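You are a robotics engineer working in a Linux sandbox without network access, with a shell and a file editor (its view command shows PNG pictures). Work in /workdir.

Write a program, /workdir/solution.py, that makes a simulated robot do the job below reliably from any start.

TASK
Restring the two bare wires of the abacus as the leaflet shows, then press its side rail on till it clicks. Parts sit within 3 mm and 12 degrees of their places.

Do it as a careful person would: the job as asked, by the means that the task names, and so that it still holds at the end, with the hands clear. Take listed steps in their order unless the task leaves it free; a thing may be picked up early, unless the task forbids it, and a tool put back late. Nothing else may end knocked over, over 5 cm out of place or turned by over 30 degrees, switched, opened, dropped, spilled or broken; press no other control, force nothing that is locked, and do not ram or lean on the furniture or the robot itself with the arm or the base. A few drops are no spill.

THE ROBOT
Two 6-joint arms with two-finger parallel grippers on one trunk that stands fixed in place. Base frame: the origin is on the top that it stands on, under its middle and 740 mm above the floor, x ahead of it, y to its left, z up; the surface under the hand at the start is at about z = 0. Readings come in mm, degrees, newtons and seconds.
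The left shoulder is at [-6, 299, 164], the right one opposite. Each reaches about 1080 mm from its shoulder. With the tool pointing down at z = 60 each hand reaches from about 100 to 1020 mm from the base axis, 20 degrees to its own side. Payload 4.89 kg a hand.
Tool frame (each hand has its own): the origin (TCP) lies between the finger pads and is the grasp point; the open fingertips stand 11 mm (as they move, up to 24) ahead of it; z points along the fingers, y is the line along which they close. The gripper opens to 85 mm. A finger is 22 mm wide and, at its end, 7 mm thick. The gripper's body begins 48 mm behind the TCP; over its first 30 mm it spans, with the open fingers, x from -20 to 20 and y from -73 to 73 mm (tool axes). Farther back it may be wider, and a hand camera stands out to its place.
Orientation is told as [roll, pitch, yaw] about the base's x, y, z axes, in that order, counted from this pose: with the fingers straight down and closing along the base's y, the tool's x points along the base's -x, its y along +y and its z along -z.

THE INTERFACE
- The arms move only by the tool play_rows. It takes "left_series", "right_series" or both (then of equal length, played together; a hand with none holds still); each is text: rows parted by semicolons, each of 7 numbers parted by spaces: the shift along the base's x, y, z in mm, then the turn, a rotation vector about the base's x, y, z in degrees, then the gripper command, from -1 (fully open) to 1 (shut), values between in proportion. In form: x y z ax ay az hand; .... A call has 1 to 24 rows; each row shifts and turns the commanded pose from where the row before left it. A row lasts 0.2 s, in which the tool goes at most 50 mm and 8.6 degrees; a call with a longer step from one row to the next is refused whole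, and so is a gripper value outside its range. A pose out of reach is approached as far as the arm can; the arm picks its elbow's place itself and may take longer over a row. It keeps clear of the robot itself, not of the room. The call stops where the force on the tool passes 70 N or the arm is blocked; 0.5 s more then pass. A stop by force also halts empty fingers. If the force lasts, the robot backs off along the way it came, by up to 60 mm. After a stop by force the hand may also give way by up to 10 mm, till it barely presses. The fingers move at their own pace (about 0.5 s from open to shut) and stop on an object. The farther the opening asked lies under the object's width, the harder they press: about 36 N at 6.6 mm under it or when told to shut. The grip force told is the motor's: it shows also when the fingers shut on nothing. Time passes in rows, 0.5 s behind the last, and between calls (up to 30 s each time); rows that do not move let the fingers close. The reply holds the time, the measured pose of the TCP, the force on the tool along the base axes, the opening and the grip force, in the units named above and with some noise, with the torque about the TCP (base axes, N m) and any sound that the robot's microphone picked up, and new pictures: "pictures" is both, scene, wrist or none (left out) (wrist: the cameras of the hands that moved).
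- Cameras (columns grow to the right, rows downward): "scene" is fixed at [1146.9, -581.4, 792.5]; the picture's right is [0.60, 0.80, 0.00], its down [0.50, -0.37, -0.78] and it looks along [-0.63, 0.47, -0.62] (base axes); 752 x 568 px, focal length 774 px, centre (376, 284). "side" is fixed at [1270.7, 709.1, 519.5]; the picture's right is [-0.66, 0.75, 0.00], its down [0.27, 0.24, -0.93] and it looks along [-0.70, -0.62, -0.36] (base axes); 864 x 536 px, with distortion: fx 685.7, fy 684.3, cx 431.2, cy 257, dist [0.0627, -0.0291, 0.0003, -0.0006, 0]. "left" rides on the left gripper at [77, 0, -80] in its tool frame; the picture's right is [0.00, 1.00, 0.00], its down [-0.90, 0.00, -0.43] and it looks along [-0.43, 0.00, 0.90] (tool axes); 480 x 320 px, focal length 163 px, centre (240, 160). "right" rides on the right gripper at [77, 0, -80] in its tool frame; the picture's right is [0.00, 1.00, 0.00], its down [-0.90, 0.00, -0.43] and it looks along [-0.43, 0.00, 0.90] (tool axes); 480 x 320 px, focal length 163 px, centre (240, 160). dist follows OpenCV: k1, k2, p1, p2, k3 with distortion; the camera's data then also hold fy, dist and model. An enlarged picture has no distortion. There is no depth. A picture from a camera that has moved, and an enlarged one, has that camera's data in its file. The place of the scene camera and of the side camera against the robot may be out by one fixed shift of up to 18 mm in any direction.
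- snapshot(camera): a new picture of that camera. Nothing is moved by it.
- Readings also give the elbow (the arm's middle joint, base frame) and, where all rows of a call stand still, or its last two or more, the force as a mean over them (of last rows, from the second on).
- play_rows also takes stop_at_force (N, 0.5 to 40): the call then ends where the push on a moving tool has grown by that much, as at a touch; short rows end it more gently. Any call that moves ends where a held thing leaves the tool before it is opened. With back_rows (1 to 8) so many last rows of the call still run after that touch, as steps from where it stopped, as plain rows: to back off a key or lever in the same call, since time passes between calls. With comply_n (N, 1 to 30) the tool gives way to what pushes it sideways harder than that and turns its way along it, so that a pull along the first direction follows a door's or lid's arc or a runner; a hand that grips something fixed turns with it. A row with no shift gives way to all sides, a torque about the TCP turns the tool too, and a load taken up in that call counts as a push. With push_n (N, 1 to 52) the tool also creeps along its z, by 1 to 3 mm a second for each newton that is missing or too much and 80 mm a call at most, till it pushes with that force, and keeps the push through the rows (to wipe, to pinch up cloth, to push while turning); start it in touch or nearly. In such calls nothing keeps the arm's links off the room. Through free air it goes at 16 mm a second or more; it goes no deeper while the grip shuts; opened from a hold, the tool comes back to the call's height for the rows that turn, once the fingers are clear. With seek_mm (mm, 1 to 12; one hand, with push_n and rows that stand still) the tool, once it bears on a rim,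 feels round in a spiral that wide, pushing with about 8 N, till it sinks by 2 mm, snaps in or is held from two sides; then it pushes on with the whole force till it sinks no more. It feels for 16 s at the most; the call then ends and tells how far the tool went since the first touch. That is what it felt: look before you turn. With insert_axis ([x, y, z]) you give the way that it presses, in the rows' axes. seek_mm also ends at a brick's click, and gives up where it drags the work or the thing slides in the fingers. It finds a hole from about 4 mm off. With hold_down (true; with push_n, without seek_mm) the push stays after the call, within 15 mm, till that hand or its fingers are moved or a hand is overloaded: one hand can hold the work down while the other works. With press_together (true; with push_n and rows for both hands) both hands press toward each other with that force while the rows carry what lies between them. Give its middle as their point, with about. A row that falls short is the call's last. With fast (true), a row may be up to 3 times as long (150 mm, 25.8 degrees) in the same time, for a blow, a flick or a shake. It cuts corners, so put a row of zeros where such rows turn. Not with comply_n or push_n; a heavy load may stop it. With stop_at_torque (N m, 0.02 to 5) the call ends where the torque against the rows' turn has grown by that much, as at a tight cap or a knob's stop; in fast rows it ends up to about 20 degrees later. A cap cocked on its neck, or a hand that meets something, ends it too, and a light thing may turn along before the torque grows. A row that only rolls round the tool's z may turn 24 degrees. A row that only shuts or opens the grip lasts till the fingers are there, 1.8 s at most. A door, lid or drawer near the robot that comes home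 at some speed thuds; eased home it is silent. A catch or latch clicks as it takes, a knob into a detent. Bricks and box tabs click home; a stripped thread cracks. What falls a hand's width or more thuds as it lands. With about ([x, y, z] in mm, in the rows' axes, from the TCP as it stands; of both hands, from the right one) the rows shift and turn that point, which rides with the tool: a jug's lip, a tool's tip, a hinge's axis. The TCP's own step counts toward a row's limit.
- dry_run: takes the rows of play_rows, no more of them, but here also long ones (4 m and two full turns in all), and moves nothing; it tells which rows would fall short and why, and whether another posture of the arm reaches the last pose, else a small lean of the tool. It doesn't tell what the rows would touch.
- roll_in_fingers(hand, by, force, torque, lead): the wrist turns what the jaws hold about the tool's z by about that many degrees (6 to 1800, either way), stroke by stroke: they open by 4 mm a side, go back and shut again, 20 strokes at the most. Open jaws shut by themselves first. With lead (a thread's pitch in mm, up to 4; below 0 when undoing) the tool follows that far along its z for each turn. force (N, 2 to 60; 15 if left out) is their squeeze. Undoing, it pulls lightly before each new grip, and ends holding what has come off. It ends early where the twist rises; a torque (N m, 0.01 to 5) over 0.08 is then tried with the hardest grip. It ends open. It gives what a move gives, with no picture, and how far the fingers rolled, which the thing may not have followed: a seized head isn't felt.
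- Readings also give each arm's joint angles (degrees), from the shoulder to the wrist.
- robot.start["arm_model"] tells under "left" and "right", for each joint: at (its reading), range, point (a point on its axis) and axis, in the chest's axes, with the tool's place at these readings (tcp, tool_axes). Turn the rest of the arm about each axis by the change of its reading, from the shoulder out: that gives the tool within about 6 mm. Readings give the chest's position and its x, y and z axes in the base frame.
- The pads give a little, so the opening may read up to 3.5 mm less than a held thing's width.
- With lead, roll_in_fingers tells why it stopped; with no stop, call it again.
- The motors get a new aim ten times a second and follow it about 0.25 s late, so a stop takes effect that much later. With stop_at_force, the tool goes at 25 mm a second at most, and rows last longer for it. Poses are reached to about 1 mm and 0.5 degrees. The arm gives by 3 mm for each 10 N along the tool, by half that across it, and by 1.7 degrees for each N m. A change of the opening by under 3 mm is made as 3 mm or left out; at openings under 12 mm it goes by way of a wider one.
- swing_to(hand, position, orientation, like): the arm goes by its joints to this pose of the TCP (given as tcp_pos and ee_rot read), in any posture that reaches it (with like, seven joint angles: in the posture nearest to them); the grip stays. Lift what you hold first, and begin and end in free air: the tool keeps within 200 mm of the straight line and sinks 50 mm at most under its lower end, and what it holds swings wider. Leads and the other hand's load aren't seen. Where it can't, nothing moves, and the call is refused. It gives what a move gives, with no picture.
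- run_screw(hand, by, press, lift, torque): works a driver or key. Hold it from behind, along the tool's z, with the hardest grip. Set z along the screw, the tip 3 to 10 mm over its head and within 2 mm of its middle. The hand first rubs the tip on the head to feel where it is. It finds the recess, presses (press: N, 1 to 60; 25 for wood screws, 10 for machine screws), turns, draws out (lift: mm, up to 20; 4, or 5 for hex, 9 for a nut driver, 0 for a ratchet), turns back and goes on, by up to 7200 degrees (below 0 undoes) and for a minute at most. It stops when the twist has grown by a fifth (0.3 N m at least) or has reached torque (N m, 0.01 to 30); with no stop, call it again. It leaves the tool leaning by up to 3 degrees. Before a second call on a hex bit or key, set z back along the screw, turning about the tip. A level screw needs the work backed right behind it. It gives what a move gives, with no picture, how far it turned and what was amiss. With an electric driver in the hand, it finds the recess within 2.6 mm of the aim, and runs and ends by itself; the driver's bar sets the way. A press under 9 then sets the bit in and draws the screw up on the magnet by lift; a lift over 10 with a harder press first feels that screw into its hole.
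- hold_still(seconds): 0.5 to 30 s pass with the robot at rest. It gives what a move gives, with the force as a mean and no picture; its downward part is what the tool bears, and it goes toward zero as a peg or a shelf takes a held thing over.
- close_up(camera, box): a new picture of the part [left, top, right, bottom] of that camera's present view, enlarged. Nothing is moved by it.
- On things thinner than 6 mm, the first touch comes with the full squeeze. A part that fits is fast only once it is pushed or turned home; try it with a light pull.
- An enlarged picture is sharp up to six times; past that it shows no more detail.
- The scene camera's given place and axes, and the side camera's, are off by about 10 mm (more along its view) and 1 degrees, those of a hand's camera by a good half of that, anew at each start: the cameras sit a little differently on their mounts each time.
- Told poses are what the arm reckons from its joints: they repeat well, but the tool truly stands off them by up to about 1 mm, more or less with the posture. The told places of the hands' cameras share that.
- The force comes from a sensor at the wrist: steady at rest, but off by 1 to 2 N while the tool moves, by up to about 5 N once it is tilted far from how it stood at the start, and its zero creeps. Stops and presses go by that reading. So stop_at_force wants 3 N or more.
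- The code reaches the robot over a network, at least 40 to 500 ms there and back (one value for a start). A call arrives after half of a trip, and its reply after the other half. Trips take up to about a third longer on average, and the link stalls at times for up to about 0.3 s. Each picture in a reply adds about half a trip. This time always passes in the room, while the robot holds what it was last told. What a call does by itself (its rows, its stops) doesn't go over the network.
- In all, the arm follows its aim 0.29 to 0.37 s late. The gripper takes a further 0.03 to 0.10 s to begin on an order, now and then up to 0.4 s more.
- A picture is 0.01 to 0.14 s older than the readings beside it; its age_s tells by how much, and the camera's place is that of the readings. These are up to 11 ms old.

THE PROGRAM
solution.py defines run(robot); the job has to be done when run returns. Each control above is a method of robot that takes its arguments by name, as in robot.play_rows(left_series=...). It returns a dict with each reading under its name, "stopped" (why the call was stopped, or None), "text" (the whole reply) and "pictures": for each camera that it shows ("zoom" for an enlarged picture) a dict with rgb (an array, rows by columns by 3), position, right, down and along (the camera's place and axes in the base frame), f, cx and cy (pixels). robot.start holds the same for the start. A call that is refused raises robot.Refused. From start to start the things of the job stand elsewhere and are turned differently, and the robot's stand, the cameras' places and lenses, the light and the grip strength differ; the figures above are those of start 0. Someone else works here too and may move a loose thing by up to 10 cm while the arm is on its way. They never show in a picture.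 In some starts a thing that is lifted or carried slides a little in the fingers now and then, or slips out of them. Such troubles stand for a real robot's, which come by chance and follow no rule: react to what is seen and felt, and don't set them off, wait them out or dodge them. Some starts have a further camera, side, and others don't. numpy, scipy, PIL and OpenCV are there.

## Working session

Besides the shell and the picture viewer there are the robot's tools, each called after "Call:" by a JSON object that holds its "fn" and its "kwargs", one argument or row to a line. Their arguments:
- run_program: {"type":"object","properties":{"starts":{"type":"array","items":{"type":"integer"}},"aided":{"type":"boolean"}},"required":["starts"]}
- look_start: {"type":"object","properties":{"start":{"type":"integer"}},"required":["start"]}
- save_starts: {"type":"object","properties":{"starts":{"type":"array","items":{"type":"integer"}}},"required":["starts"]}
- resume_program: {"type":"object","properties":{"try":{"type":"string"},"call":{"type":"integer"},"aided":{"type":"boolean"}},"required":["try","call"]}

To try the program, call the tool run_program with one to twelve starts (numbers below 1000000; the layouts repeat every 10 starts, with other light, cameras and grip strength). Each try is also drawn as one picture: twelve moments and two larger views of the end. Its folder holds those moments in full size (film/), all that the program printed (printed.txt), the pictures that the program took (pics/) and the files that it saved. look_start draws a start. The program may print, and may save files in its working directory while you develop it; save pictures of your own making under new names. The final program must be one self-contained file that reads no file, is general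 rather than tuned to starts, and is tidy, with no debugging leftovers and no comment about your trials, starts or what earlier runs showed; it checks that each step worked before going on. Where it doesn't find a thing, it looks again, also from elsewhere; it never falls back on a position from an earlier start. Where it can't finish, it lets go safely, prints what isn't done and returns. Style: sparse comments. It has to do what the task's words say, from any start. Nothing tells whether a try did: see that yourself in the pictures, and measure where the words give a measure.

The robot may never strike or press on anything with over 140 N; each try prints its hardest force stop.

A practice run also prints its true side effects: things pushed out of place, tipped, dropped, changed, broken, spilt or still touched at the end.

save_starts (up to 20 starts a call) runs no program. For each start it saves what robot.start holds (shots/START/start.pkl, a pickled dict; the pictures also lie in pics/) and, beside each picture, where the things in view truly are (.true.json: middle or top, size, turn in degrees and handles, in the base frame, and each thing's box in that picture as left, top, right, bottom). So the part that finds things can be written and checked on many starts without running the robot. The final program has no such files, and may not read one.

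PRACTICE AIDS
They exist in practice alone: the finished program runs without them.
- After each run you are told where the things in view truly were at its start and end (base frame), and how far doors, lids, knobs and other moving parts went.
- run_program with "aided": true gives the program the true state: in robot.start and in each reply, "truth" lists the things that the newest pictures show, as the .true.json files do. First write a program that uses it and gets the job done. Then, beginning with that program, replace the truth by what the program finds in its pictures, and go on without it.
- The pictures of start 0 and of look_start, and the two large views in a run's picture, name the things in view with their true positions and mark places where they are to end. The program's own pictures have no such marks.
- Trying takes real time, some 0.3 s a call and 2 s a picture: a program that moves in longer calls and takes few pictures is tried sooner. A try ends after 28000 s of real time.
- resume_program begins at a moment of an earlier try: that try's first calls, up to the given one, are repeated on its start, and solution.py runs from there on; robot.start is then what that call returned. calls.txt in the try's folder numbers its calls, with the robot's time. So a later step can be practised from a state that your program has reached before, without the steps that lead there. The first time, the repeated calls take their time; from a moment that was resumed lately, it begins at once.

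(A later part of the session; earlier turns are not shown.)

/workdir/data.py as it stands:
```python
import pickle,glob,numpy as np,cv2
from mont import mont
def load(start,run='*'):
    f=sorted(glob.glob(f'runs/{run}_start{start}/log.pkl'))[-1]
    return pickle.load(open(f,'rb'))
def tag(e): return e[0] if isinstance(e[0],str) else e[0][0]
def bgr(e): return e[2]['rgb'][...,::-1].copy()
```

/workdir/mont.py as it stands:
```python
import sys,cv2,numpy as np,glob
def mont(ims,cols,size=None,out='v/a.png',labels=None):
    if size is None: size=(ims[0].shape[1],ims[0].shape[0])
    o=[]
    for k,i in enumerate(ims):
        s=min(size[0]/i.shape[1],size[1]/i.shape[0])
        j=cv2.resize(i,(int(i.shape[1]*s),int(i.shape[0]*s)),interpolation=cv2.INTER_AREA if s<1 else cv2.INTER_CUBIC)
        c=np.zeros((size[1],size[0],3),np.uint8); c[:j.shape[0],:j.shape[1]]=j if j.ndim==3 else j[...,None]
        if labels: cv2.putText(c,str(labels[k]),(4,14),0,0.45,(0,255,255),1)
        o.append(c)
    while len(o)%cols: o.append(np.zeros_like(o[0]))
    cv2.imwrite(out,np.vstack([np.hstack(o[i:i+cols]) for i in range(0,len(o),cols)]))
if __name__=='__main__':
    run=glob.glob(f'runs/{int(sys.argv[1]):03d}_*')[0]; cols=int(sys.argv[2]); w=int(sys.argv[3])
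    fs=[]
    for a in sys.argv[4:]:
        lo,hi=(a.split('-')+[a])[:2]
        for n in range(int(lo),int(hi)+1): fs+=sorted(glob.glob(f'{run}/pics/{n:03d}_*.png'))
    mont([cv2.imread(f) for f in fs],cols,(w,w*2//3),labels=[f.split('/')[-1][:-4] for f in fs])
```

View /workdir/v/a.png

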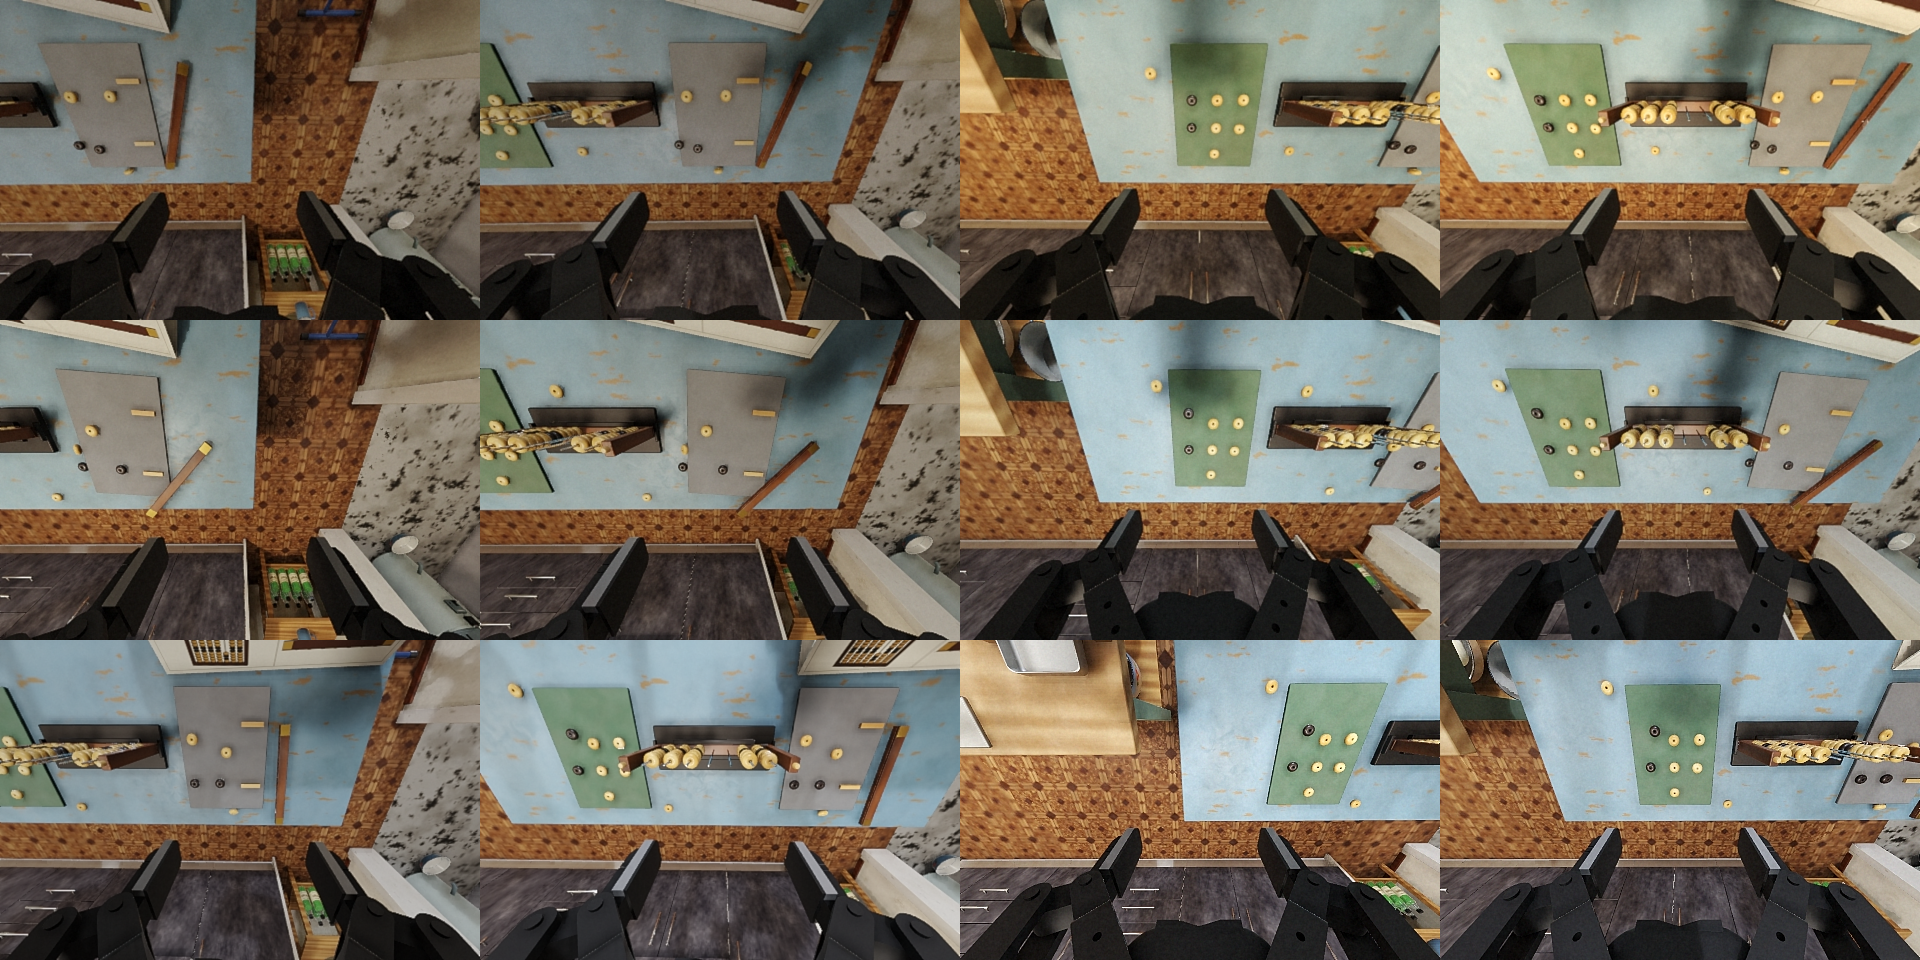

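View /workdir/v/b.png

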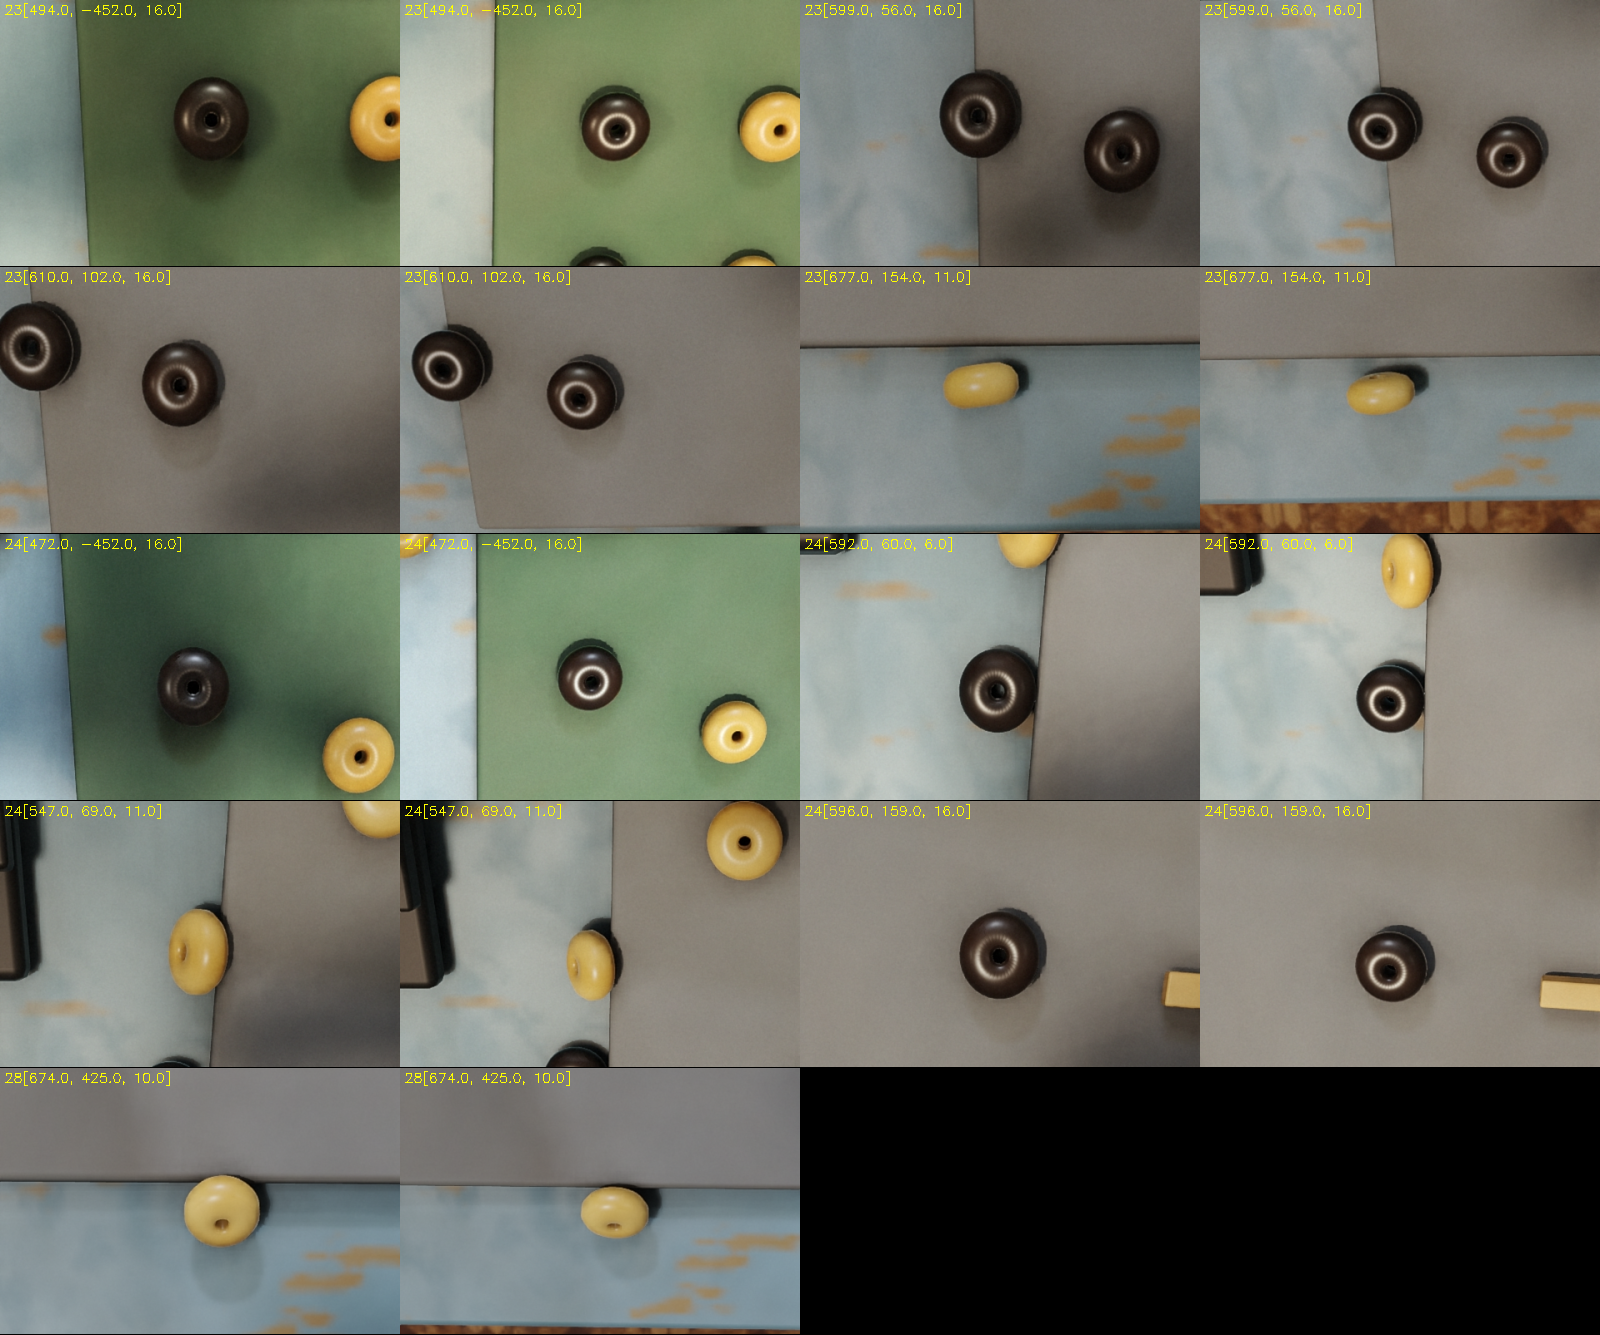

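Call:
{"fn": "run_program", "kwargs": {
  "starts": [20,21,22,25,26,27,29],
  "aided": true
}}

```text
start 20: the program ran to its end; ended at 107 s after 99 calls; force stops 0; side effects: restring leaflet is still touched; picture: runs/007_start20/film.png
truly, at the start (base frame, mm): light abacus bead middle [493.0, -136.0, 16.0], turned 90.0 degrees; light abacus bead middle [559.0, -138.0, 16.0], turned 90.0 degrees; light abacus bead middle [466.0, 360.0, 16.0], turned 53.0 degrees; light abacus bead middle [657.0, -265.0, 16.0], turned 150.0 degrees; dark abacus bead middle [494.0, -252.0, 16.0], turned 90.0 degrees; dark abacus bead middle [553.0, 284.0, 16.0], turned 90.0 degrees; light abacus bead middle [557.0, -194.0, 16.0], turned 90.0 degrees; light abacus bead middle [599.0, 10.0, 6.0], turned -5.0 degrees; light abacus bead middle [532.0, 240.0, 6.0], turned 113.0 degrees; light abacus bead middle [494.0, -194.0, 16.0], turned 90.0 degrees; light abacus bead middle [601.0, -228.0, 16.0], turned -33.0 degrees; dark abacus bead middle [590.0, 343.0, 16.0], turned 90.0 degrees; dark abacus bead middle [556.0, -253.0, 16.0], turned 90.0 degrees; light abacus bead middle [442.0, 312.0, 16.0], turned -67.0 degrees; abacus side rail middle [525.0, 419.0, 26.0], turned 180.0 degrees; open abacus frame middle [505.0, 80.0, 100.0], turned 90.0 degrees
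truly, at the end (base frame, mm): light abacus bead middle [493.0, -136.0, 16.0], turned 90.0 degrees; light abacus bead middle [559.0, -138.0, 16.0], turned 90.0 degrees; light abacus bead middle [466.0, 360.0, 16.0], turned 53.0 degrees; light abacus bead middle [657.0, -265.0, 16.0], turned 150.0 degrees; dark abacus bead middle [494.0, -252.0, 16.0], turned 90.0 degrees; dark abacus bead middle [553.0, 284.0, 16.0], turned 90.0 degrees; light abacus bead middle [557.0, -194.0, 16.0], turned 90.0 degrees; light abacus bead middle [599.0, 10.0, 6.0], turned -5.0 degrees; light abacus bead middle [532.0, 240.0, 6.0], turned 113.0 degrees; light abacus bead middle [494.0, -194.0, 16.0], turned 90.0 degrees; light abacus bead middle [601.0, -228.0, 16.0], turned -33.0 degrees; dark abacus bead middle [590.0, 343.0, 16.0], turned 90.0 degrees; dark abacus bead middle [556.0, -253.0, 16.0], turned 90.0 degrees; light abacus bead middle [442.0, 312.0, 16.0], turned -67.0 degrees; abacus side rail middle [525.0, 419.0, 26.0], turned 180.0 degrees; noodle machine crank middle [276.0, -644.0, 187.0], turned to 0.0 degrees (shut 0.0, open 360.0)
truly, parts that move: noodle machine crank turns from 0 (shut) to 360 (open) degrees: 0 at the start, 0 to 0 on the way, 0 at the end
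<class 'list'> [{'name': 'light abacus bead', 'centre': [493.0, -136.0, 16.0], 'size': [24.0, 24.0, 12.0], 'yaw': 9

start 21: the program ran to its end; ended at 104 s after 99 calls; force stops 0; side effects: none; picture: runs/007_start21/film.png
truly, at the start (base frame, mm): light abacus bead middle [493.0, -136.0, 16.0], turned 90.0 degrees; light abacus bead middle [559.0, -138.0, 16.0], turned 90.0 degrees; light abacus bead middle [467.0, 336.0, 16.0], turned -73.0 degrees; light abacus bead middle [656.0, -369.0, 6.0], turned 69.0 degrees; dark abacus bead middle [494.0, -252.0, 16.0], turned 90.0 degrees; dark abacus bead middle [496.0, 242.0, 6.0], turned 170.0 degrees; light abacus bead middle [557.0, -194.0, 16.0], turned 90.0 degrees; light abacus bead middle [429.0, -182.0, 16.0], turned 16.0 degrees; light abacus bead middle [486.0, 285.0, 16.0], turned 90.0 degrees; light abacus bead middle [494.0, -194.0, 16.0], turned 90.0 degrees; light abacus bead middle [624.0, -195.0, 16.0], turned 90.0 degrees; dark abacus bead middle [624.0, 404.0, 16.0], turned -97.0 degrees; dark abacus bead middle [556.0, -253.0, 16.0], turned 90.0 degrees; light abacus bead middle [669.0, 209.0, 6.0], turned 3.0 degrees; abacus side rail middle [506.0, 493.0, 17.0], turned 126.0 degrees; open abacus frame middle [505.0, 80.0, 100.0], turned 90.0 degrees
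truly, at the end (base frame, mm): light abacus bead middle [493.0, -136.0, 16.0], turned 90.0 degrees; light abacus bead middle [559.0, -138.0, 16.0], turned 90.0 degrees; light abacus bead middle [467.0, 336.0, 16.0], turned -73.0 degrees; light abacus bead middle [656.0, -369.0, 6.0], turned 69.0 degrees; dark abacus bead middle [494.0, -252.0, 16.0], turned 90.0 degrees; dark abacus bead middle [496.0, 242.0, 6.0], turned 170.0 degrees; light abacus bead middle [557.0, -194.0, 16.0], turned 90.0 degrees; light abacus bead middle [429.0, -182.0, 16.0], turned 16.0 degrees; light abacus bead middle [486.0, 285.0, 16.0], turned 90.0 degrees; light abacus bead middle [494.0, -194.0, 16.0], turned 90.0 degrees; light abacus bead middle [624.0, -195.0, 16.0], turned 90.0 degrees; dark abacus bead middle [624.0, 404.0, 16.0], turned -97.0 degrees; dark abacus bead middle [556.0, -253.0, 16.0], turned 90.0 degrees; light abacus bead middle [669.0, 209.0, 6.0], turned 3.0 degrees; abacus side rail middle [506.0, 493.0, 17.0], turned 126.0 degrees; noodle machine crank middle [276.0, -644.0, 187.0], turned to 0.0 degrees (shut 0.0, open 360.0)
truly, parts that move: noodle machine crank turns from 0 (shut) to 360 (open) degrees: 0 at the start, 0 to 0 on the way, 0 at the end
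<class 'list'> [{'name': 'light abacus bead', 'centre': [493.0, -136.0, 16.0], 'size': [24.0, 24.0, 12.0], 'yaw': 9

start 22: the program ran to its end; ended at 106 s after 99 calls; force stops 0; side effects: none; picture: runs/007_start22/film.png
truly, at the start (base frame, mm): light abacus bead middle [493.0, -336.0, 16.0], turned 90.0 degrees; light abacus bead middle [559.0, -338.0, 16.0], turned 90.0 degrees; light abacus bead middle [488.0, 152.0, 16.0], turned -107.0 degrees; light abacus bead middle [701.0, -325.0, 6.0], turned 109.0 degrees; dark abacus bead middle [494.0, -451.0, 16.0], turned 90.0 degrees; dark abacus bead middle [598.0, 41.0, 6.0], turned -8.0 degrees; light abacus bead middle [557.0, -394.0, 16.0], turned 90.0 degrees; light abacus bead middle [626.0, -335.0, 16.0], turned 90.0 degrees; light abacus bead middle [486.0, 85.0, 16.0], turned 90.0 degrees; light abacus bead middle [582.0, -441.0, 16.0], turned -79.0 degrees; light abacus bead middle [624.0, -442.0, 16.0], turned -8.0 degrees; dark abacus bead middle [590.0, 143.0, 16.0], turned 90.0 degrees; dark abacus bead middle [536.0, -437.0, 16.0], turned -119.0 degrees; light abacus bead middle [412.0, 304.0, 6.0], turned -119.0 degrees; abacus side rail middle [525.0, 219.0, 26.0], turned -180.0 degrees; open abacus frame middle [505.0, -120.0, 100.0], turned 90.0 degrees
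truly, at the end (base frame, mm): light abacus bead middle [493.0, -336.0, 16.0], turned 90.0 degrees; light abacus bead middle [559.0, -338.0, 16.0], turned 90.0 degrees; light abacus bead middle [488.0, 152.0, 16.0], turned -107.0 degrees; light abacus bead middle [701.0, -325.0, 6.0], turned 109.0 degrees; dark abacus bead middle [494.0, -451.0, 16.0], turned 90.0 degrees; dark abacus bead middle [598.0, 41.0, 6.0], turned -8.0 degrees; light abacus bead middle [557.0, -394.0, 16.0], turned 90.0 degrees; light abacus bead middle [626.0, -335.0, 16.0], turned 90.0 degrees; light abacus bead middle [486.0, 85.0, 16.0], turned 90.0 degrees; light abacus bead middle [582.0, -441.0, 16.0], turned -79.0 degrees; light abacus bead middle [624.0, -442.0, 16.0], turned -8.0 degrees; dark abacus bead middle [590.0, 143.0, 16.0], turned 90.0 degrees; dark abacus bead middle [536.0, -437.0, 16.0], turned -119.0 degrees; light abacus bead middle [412.0, 304.0, 6.0], turned -119.0 degrees; abacus side rail middle [525.0, 219.0, 26.0], turned -180.0 degrees; noodle machine crank middle [276.0, -844.0, 187.0], turned to 0.0 degrees (shut 0.0, open 360.0)
truly, parts that move: noodle machine crank turns from 0 (shut) to 360 (open) degrees: 0 at the start, 0 to 0 on the way, 0 at the end
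<class 'list'> [{'name': 'light abacus bead', 'centre': [493.0, -336.0, 16.0], 'size': [24.0, 24.0, 12.0], 'yaw': 9

start 25: the program ran to its end; ended at 96 s after 99 calls; force stops 0; side effects: restring leaflet is still touched; picture: runs/007_start25/film.png
truly, at the start (base frame, mm): light abacus bead middle [493.0, -136.0, 16.0], turned 90.0 degrees; light abacus bead middle [559.0, -138.0, 16.0], turned 90.0 degrees; light abacus bead middle [499.0, 352.0, 16.0], turned 139.0 degrees; light abacus bead middle [531.0, -370.0, 6.0], turned -85.0 degrees; dark abacus bead middle [472.0, -236.0, 16.0], turned -15.0 degrees; dark abacus bead middle [535.0, 259.0, 16.0], turned 73.0 degrees; light abacus bead middle [557.0, -194.0, 16.0], turned 90.0 degrees; light abacus bead middle [670.0, -3.0, 6.0], turned 150.0 degrees; light abacus bead middle [495.0, 285.0, 16.0], turned 92.0 degrees; light abacus bead middle [494.0, -194.0, 16.0], turned 90.0 degrees; light abacus bead middle [624.0, -195.0, 16.0], turned 90.0 degrees; dark abacus bead middle [597.0, 345.0, 16.0], turned 92.0 degrees; dark abacus bead middle [556.0, -253.0, 16.0], turned 90.0 degrees; light abacus bead middle [648.0, 528.0, 6.0], turned 12.0 degrees; abacus side rail middle [427.0, 379.0, 18.0], turned 84.0 degrees; open abacus frame middle [505.0, 80.0, 100.0], turned 90.0 degrees
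truly, at the end (base frame, mm): light abacus bead middle [493.0, -136.0, 16.0], turned 90.0 degrees; light abacus bead middle [559.0, -138.0, 16.0], turned 90.0 degrees; light abacus bead middle [499.0, 352.0, 16.0], turned 139.0 degrees; light abacus bead middle [531.0, -370.0, 6.0], turned -85.0 degrees; dark abacus bead middle [472.0, -236.0, 16.0], turned -15.0 degrees; dark abacus bead middle [535.0, 259.0, 16.0], turned 73.0 degrees; light abacus bead middle [557.0, -194.0, 16.0], turned 90.0 degrees; light abacus bead middle [670.0, -3.0, 6.0], turned 150.0 degrees; light abacus bead middle [495.0, 285.0, 16.0], turned 92.0 degrees; light abacus bead middle [494.0, -194.0, 16.0], turned 90.0 degrees; light abacus bead middle [624.0, -195.0, 16.0], turned 90.0 degrees; dark abacus bead middle [597.0, 345.0, 16.0], turned 92.0 degrees; dark abacus bead middle [556.0, -253.0, 16.0], turned 90.0 degrees; light abacus bead middle [648.0, 528.0, 6.0], turned 12.0 degrees; abacus side rail middle [427.0, 379.0, 18.0], turned 84.0 degrees; noodle machine crank middle [276.0, -644.0, 187.0], turned to 0.0 degrees (shut 0.0, open 360.0)
truly, parts that move: noodle machine crank turns from 0 (shut) to 360 (open) degrees: 0 at the start, 0 to 0 on the way, 0 at the end
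<class 'list'> [{'name': 'light abacus bead', 'centre': [493.0, -136.0, 16.0], 'size': [24.0, 24.0, 12.0], 'yaw': 9

start 26: the program ran to its end; ended at 100 s after 99 calls; force stops 0; side effects: none; picture: runs/007_start26/film.png
truly, at the start (base frame, mm): light abacus bead middle [493.0, -336.0, 16.0], turned 90.0 degrees; light abacus bead middle [559.0, -338.0, 16.0], turned 90.0 degrees; light abacus bead middle [485.0, 123.0, 16.0], turned -12.0 degrees; light abacus bead middle [703.0, -341.0, 6.0], turned -30.0 degrees; dark abacus bead middle [494.0, -451.0, 16.0], turned 90.0 degrees; dark abacus bead middle [581.0, 59.0, 6.0], turned 24.0 degrees; light abacus bead middle [557.0, -394.0, 16.0], turned 90.0 degrees; light abacus bead middle [432.0, -411.0, 16.0], turned 8.0 degrees; light abacus bead middle [493.0, 77.0, 16.0], turned 31.0 degrees; light abacus bead middle [494.0, -394.0, 16.0], turned 90.0 degrees; light abacus bead middle [624.0, -395.0, 16.0], turned 90.0 degrees; dark abacus bead middle [592.0, 161.0, 16.0], turned 91.0 degrees; dark abacus bead middle [567.0, -438.0, 16.0], turned 126.0 degrees; light abacus bead middle [430.0, 226.0, 16.0], turned 5.0 degrees; abacus side rail middle [576.0, 319.0, 15.0], turned 89.0 degrees; open abacus frame middle [505.0, -120.0, 100.0], turned 90.0 degrees
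truly, at the end (base frame, mm): light abacus bead middle [493.0, -336.0, 16.0], turned 90.0 degrees; light abacus bead middle [559.0, -338.0, 16.0], turned 90.0 degrees; light abacus bead middle [485.0, 123.0, 16.0], turned -12.0 degrees; light abacus bead middle [703.0, -341.0, 6.0], turned -30.0 degrees; dark abacus bead middle [494.0, -451.0, 16.0], turned 90.0 degrees; dark abacus bead middle [581.0, 59.0, 6.0], turned 24.0 degrees; light abacus bead middle [557.0, -394.0, 16.0], turned 90.0 degrees; light abacus bead middle [432.0, -411.0, 16.0], turned 8.0 degrees; light abacus bead middle [493.0, 77.0, 16.0], turned 31.0 degrees; light abacus bead middle [494.0, -394.0, 16.0], turned 90.0 degrees; light abacus bead middle [624.0, -395.0, 16.0], turned 90.0 degrees; dark abacus bead middle [592.0, 161.0, 16.0], turned 91.0 degrees; dark abacus bead middle [567.0, -438.0, 16.0], turned 126.0 degrees; light abacus bead middle [430.0, 226.0, 16.0], turned 5.0 degrees; abacus side rail middle [576.0, 319.0, 15.0], turned 89.0 degrees; noodle machine crank middle [276.0, -844.0, 187.0], turned to 0.0 degrees (shut 0.0, open 360.0)
truly, parts that move: noodle machine crank turns from 0 (shut) to 360 (open) degrees: 0 at the start, 0 to 0 on the way, 0 at the end
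<class 'list'> [{'name': 'light abacus bead', 'centre': [493.0, -336.0, 16.0], 'size': [24.0, 24.0, 12.0], 'yaw': 9

start 27: the program ran to its end; ended at 114 s after 99 calls; force stops 0; side effects: none; picture: runs/007_start27/film.png
truly, at the start (base frame, mm): light abacus bead middle [493.0, -336.0, 16.0], turned 90.0 degrees; light abacus bead middle [559.0, -338.0, 16.0], turned 90.0 degrees; light abacus bead middle [510.0, 126.0, 16.0], turned 10.0 degrees; light abacus bead middle [412.0, -420.0, 16.0], turned 81.0 degrees; dark abacus bead middle [494.0, -452.0, 16.0], turned 90.0 degrees; dark abacus bead middle [530.0, 62.0, 16.0], turned 55.0 degrees; light abacus bead middle [557.0, -394.0, 16.0], turned 90.0 degrees; light abacus bead middle [433.0, -365.0, 16.0], turned 7.0 degrees; light abacus bead middle [601.0, 38.0, 6.0], turned 140.0 degrees; light abacus bead middle [494.0, -394.0, 16.0], turned 90.0 degrees; light abacus bead middle [624.0, -395.0, 16.0], turned 90.0 degrees; dark abacus bead middle [610.0, 151.0, 16.0], turned -28.0 degrees; dark abacus bead middle [556.0, -453.0, 16.0], turned 90.0 degrees; light abacus bead middle [685.0, -96.0, 6.0], turned 180.0 degrees; abacus side rail middle [523.0, 234.0, 23.0], turned -163.0 degrees; noodle machine crank middle [276.0, -844.0, 187.0], turned to 0.0 degrees (shut 0.0, open 360.0)
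truly, at the end (base frame, mm): light abacus bead middle [493.0, -336.0, 16.0], turned 90.0 degrees; light abacus bead middle [559.0, -338.0, 16.0], turned 90.0 degrees; light abacus bead middle [510.0, 126.0, 16.0], turned 10.0 degrees; light abacus bead middle [412.0, -420.0, 16.0], turned 81.0 degrees; dark abacus bead middle [494.0, -452.0, 16.0], turned 90.0 degrees; dark abacus bead middle [530.0, 62.0, 16.0], turned 55.0 degrees; light abacus bead middle [557.0, -394.0, 16.0], turned 90.0 degrees; light abacus bead middle [433.0, -365.0, 16.0], turned 7.0 degrees; light abacus bead middle [601.0, 38.0, 6.0], turned 140.0 degrees; light abacus bead middle [494.0, -394.0, 16.0], turned 90.0 degrees; light abacus bead middle [624.0, -395.0, 16.0], turned 90.0 degrees; dark abacus bead middle [610.0, 151.0, 16.0], turned -28.0 degrees; dark abacus bead middle [556.0, -453.0, 16.0], turned 90.0 degrees; light abacus bead middle [685.0, -96.0, 6.0], turned 180.0 degrees; abacus side rail middle [523.0, 234.0, 23.0], turned -163.0 degrees; noodle machine crank middle [276.0, -844.0, 187.0], turned to 0.0 degrees (shut 0.0, open 360.0)
truly, parts that move: noodle machine crank turns from 0 (shut) to 360 (open) degrees: 0 at the start, 0 to 0 on the way, 0 at the end
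<class 'list'> [{'name': 'light abacus bead', 'centre': [493.0, -336.0, 16.0], 'size': [24.0, 24.0, 12.0], 'yaw': 9

start 29: the program ran to its end; ended at 122 s after 99 calls; force stops 0; side effects: none; picture: runs/007_start29/film.png
truly, at the start (base frame, mm): light abacus bead middle [493.0, -336.0, 16.0], turned 90.0 degrees; light abacus bead middle [559.0, -338.0, 16.0], turned 90.0 degrees; light abacus bead middle [473.0, 149.0, 16.0], turned 171.0 degrees; light abacus bead middle [664.0, -471.0, 16.0], turned -111.0 degrees; dark abacus bead middle [494.0, -451.0, 16.0], turned 90.0 degrees; dark abacus bead middle [600.0, 29.0, 6.0], turned -7.0 degrees; light abacus bead middle [557.0, -394.0, 16.0], turned 90.0 degrees; light abacus bead middle [634.0, -240.0, 6.0], turned 23.0 degrees; light abacus bead middle [557.0, 89.0, 16.0], turned 150.0 degrees; light abacus bead middle [494.0, -394.0, 16.0], turned 90.0 degrees; light abacus bead middle [624.0, -395.0, 16.0], turned 90.0 degrees; dark abacus bead middle [623.0, 155.0, 16.0], turned 78.0 degrees; dark abacus bead middle [556.0, -453.0, 16.0], turned 90.0 degrees; light abacus bead middle [702.0, 29.0, 6.0], turned 104.0 degrees; abacus side rail middle [509.0, 318.0, 17.0], turned -109.0 degrees; open abacus frame middle [505.0, -120.0, 100.0], turned 90.0 degrees
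truly, at the end (base frame, mm): light abacus bead middle [493.0, -336.0, 16.0], turned 90.0 degrees; light abacus bead middle [559.0, -338.0, 16.0], turned 90.0 degrees; light abacus bead middle [473.0, 149.0, 16.0], turned 171.0 degrees; light abacus bead middle [664.0, -471.0, 16.0], turned -111.0 degrees; dark abacus bead middle [494.0, -451.0, 16.0], turned 90.0 degrees; dark abacus bead middle [600.0, 29.0, 6.0], turned -7.0 degrees; light abacus bead middle [557.0, -394.0, 16.0], turned 90.0 degrees; light abacus bead middle [634.0, -240.0, 6.0], turned 23.0 degrees; light abacus bead middle [557.0, 89.0, 16.0], turned 150.0 degrees; light abacus bead middle [494.0, -394.0, 16.0], turned 90.0 degrees; light abacus bead middle [624.0, -395.0, 16.0], turned 90.0 degrees; dark abacus bead middle [623.0, 155.0, 16.0], turned 78.0 degrees; dark abacus bead middle [556.0, -453.0, 16.0], turned 90.0 degrees; light abacus bead middle [702.0, 29.0, 6.0], turned 104.0 degrees; abacus side rail middle [509.0, 318.0, 17.0], turned -109.0 degrees; noodle machine crank middle [276.0, -844.0, 187.0], turned to 0.0 degrees (shut 0.0, open 360.0)
truly, parts that move: noodle machine crank turns from 0 (shut) to 360 (open) degrees: 0 at the start, 0 to 0 on the way, 0 at the end
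<class 'list'> [{'name': 'light abacus bead', 'centre': [493.0, -336.0, 16.0], 'size': [24.0, 24.0, 12.0], 'yaw': 9
```

```bash
cd /workdir
python3 - <<'E'
from data import *
ims=[];lab=[]
for s in range(20,30):
    L=load(s)
    r=[e for e in L if tag(e)=='rail']
    ims+=[bgr(r[0])]; lab+=[s]
    r=[e for e in L if tag(e)=='railend']
    if s in (21,23,24,29,26): ims+=[bgr(r[0]),bgr(r[1])]; lab+=[s,s]
mont(ims,5,(384,256),out='v/a.png',labels=lab)
E
```

```text
(no output)
```

View /workdir/v/a.png

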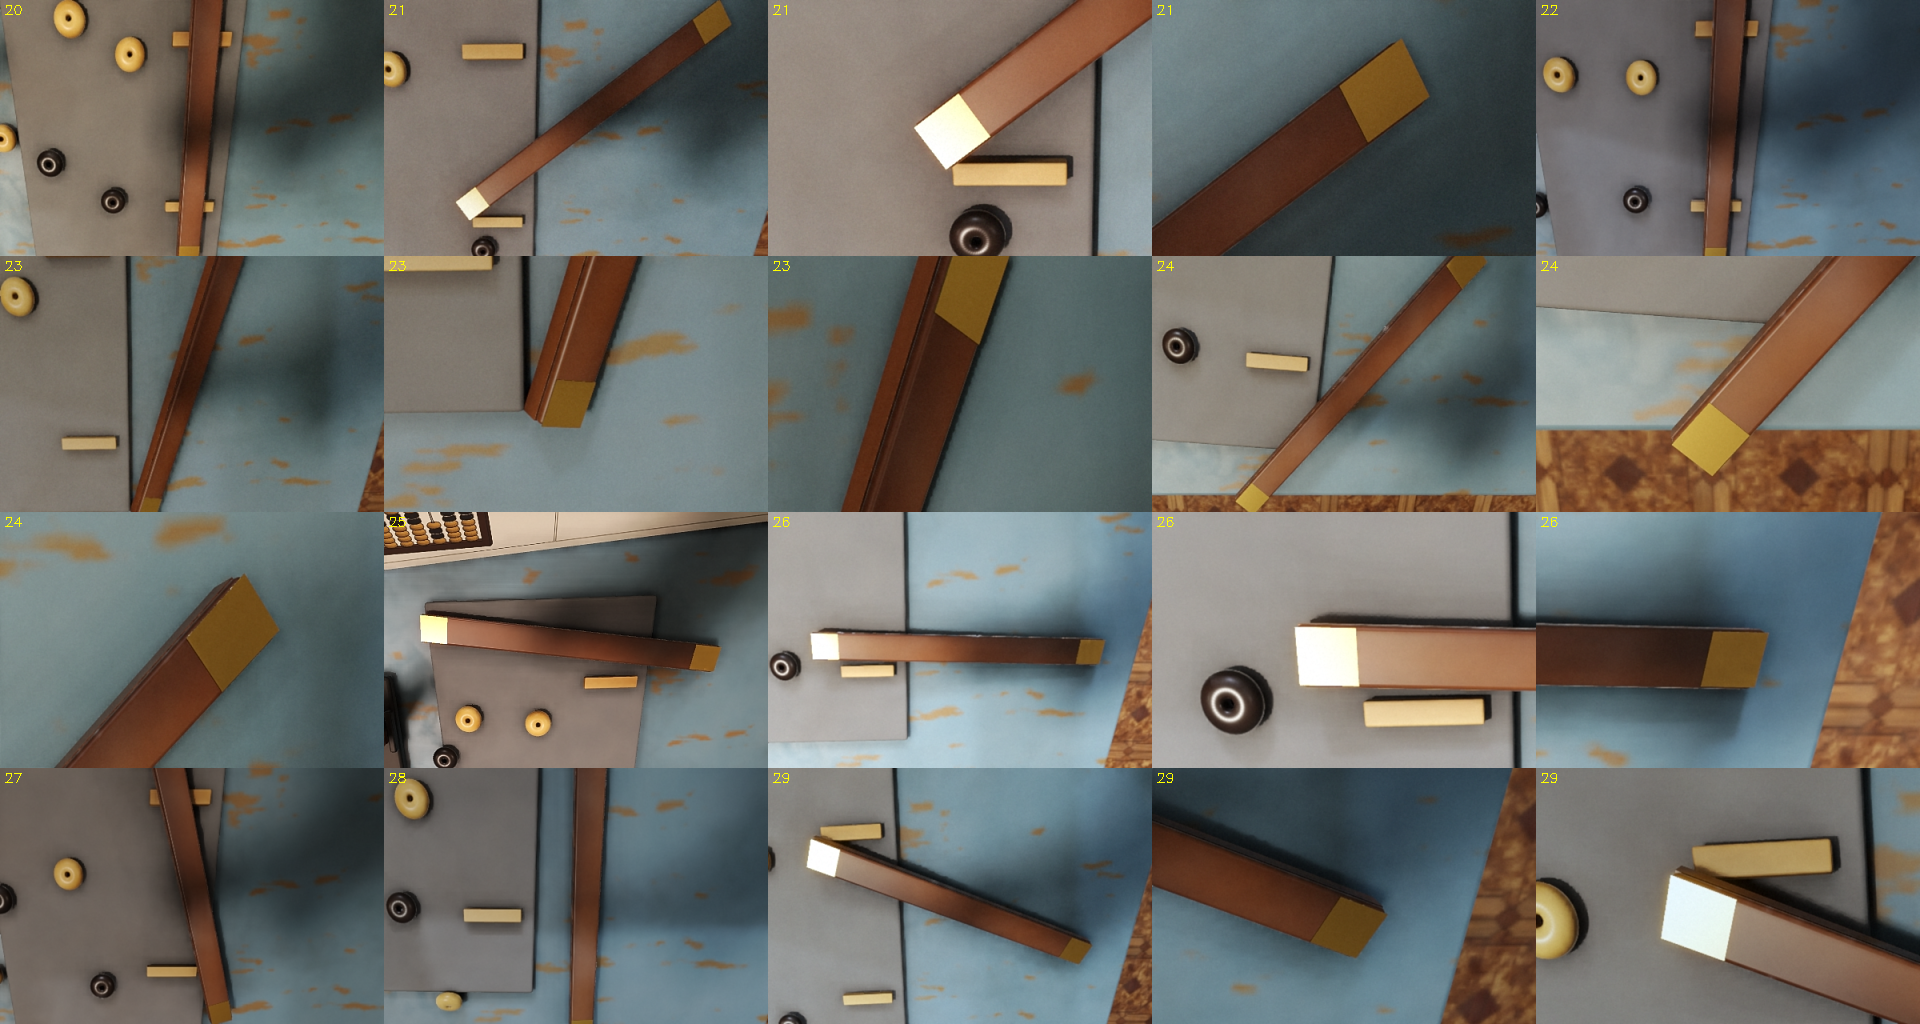

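```bash
cd /workdir
python3 - <<'E'
from data import *
ims=[];lab=[]
for s in (20,25,21,28):
    L=load(s)
    r=[e for e in L if tag(e)=='scene'][0]
    print(s,r[3]['left_tcp_pos'],r[3]['left_joint angles'],r[3]['left_elbow'],r[3]['left_ft_force'],r[3]['stopped'])
    ims+=[bgr(r)[0:330,250:745]]; lab+=[s]
mont(ims,2,(743,495),out='v/a.png',labels=lab)
E
ls runs/007_start20/film
```

```text
20 [429.2, 600.8, 380.7] [-45.2, -13.7, 0.0, 97.0, 83.2, 89.8, -45.2] [-6.1, 344.0, 577.0] [0.5, -0.7, -0.1] None
25 [429.6, 600.3, 380.4] [-45.2, -13.7, 0.0, 97.0, 83.2, 89.8, -45.2] [-5.9, 344.1, 576.9] [0.0, -0.9, -0.3] None
21 [428.8, 600.7, 379.4] [-45.3, -13.7, 0.0, 97.1, 83.3, 89.8, -45.3] [-5.9, 342.9, 577.0] [0.1, -0.3, 0.2] None
28 [429.9, 600.3, 379.6] [-45.1, -13.7, 0.0, 97.1, 83.4, 89.8, -45.1] [-6.0, 343.9, 576.9] [-0.1, -0.1, -0.1] None
00_0s.png
01_6s.png
02_11s.png
03_25s.png
04_37s.png
05_48s.png
06_54s.png
07_67s.png
08_79s.png
09_91s.png
10_97s.png
11_107s.png
```

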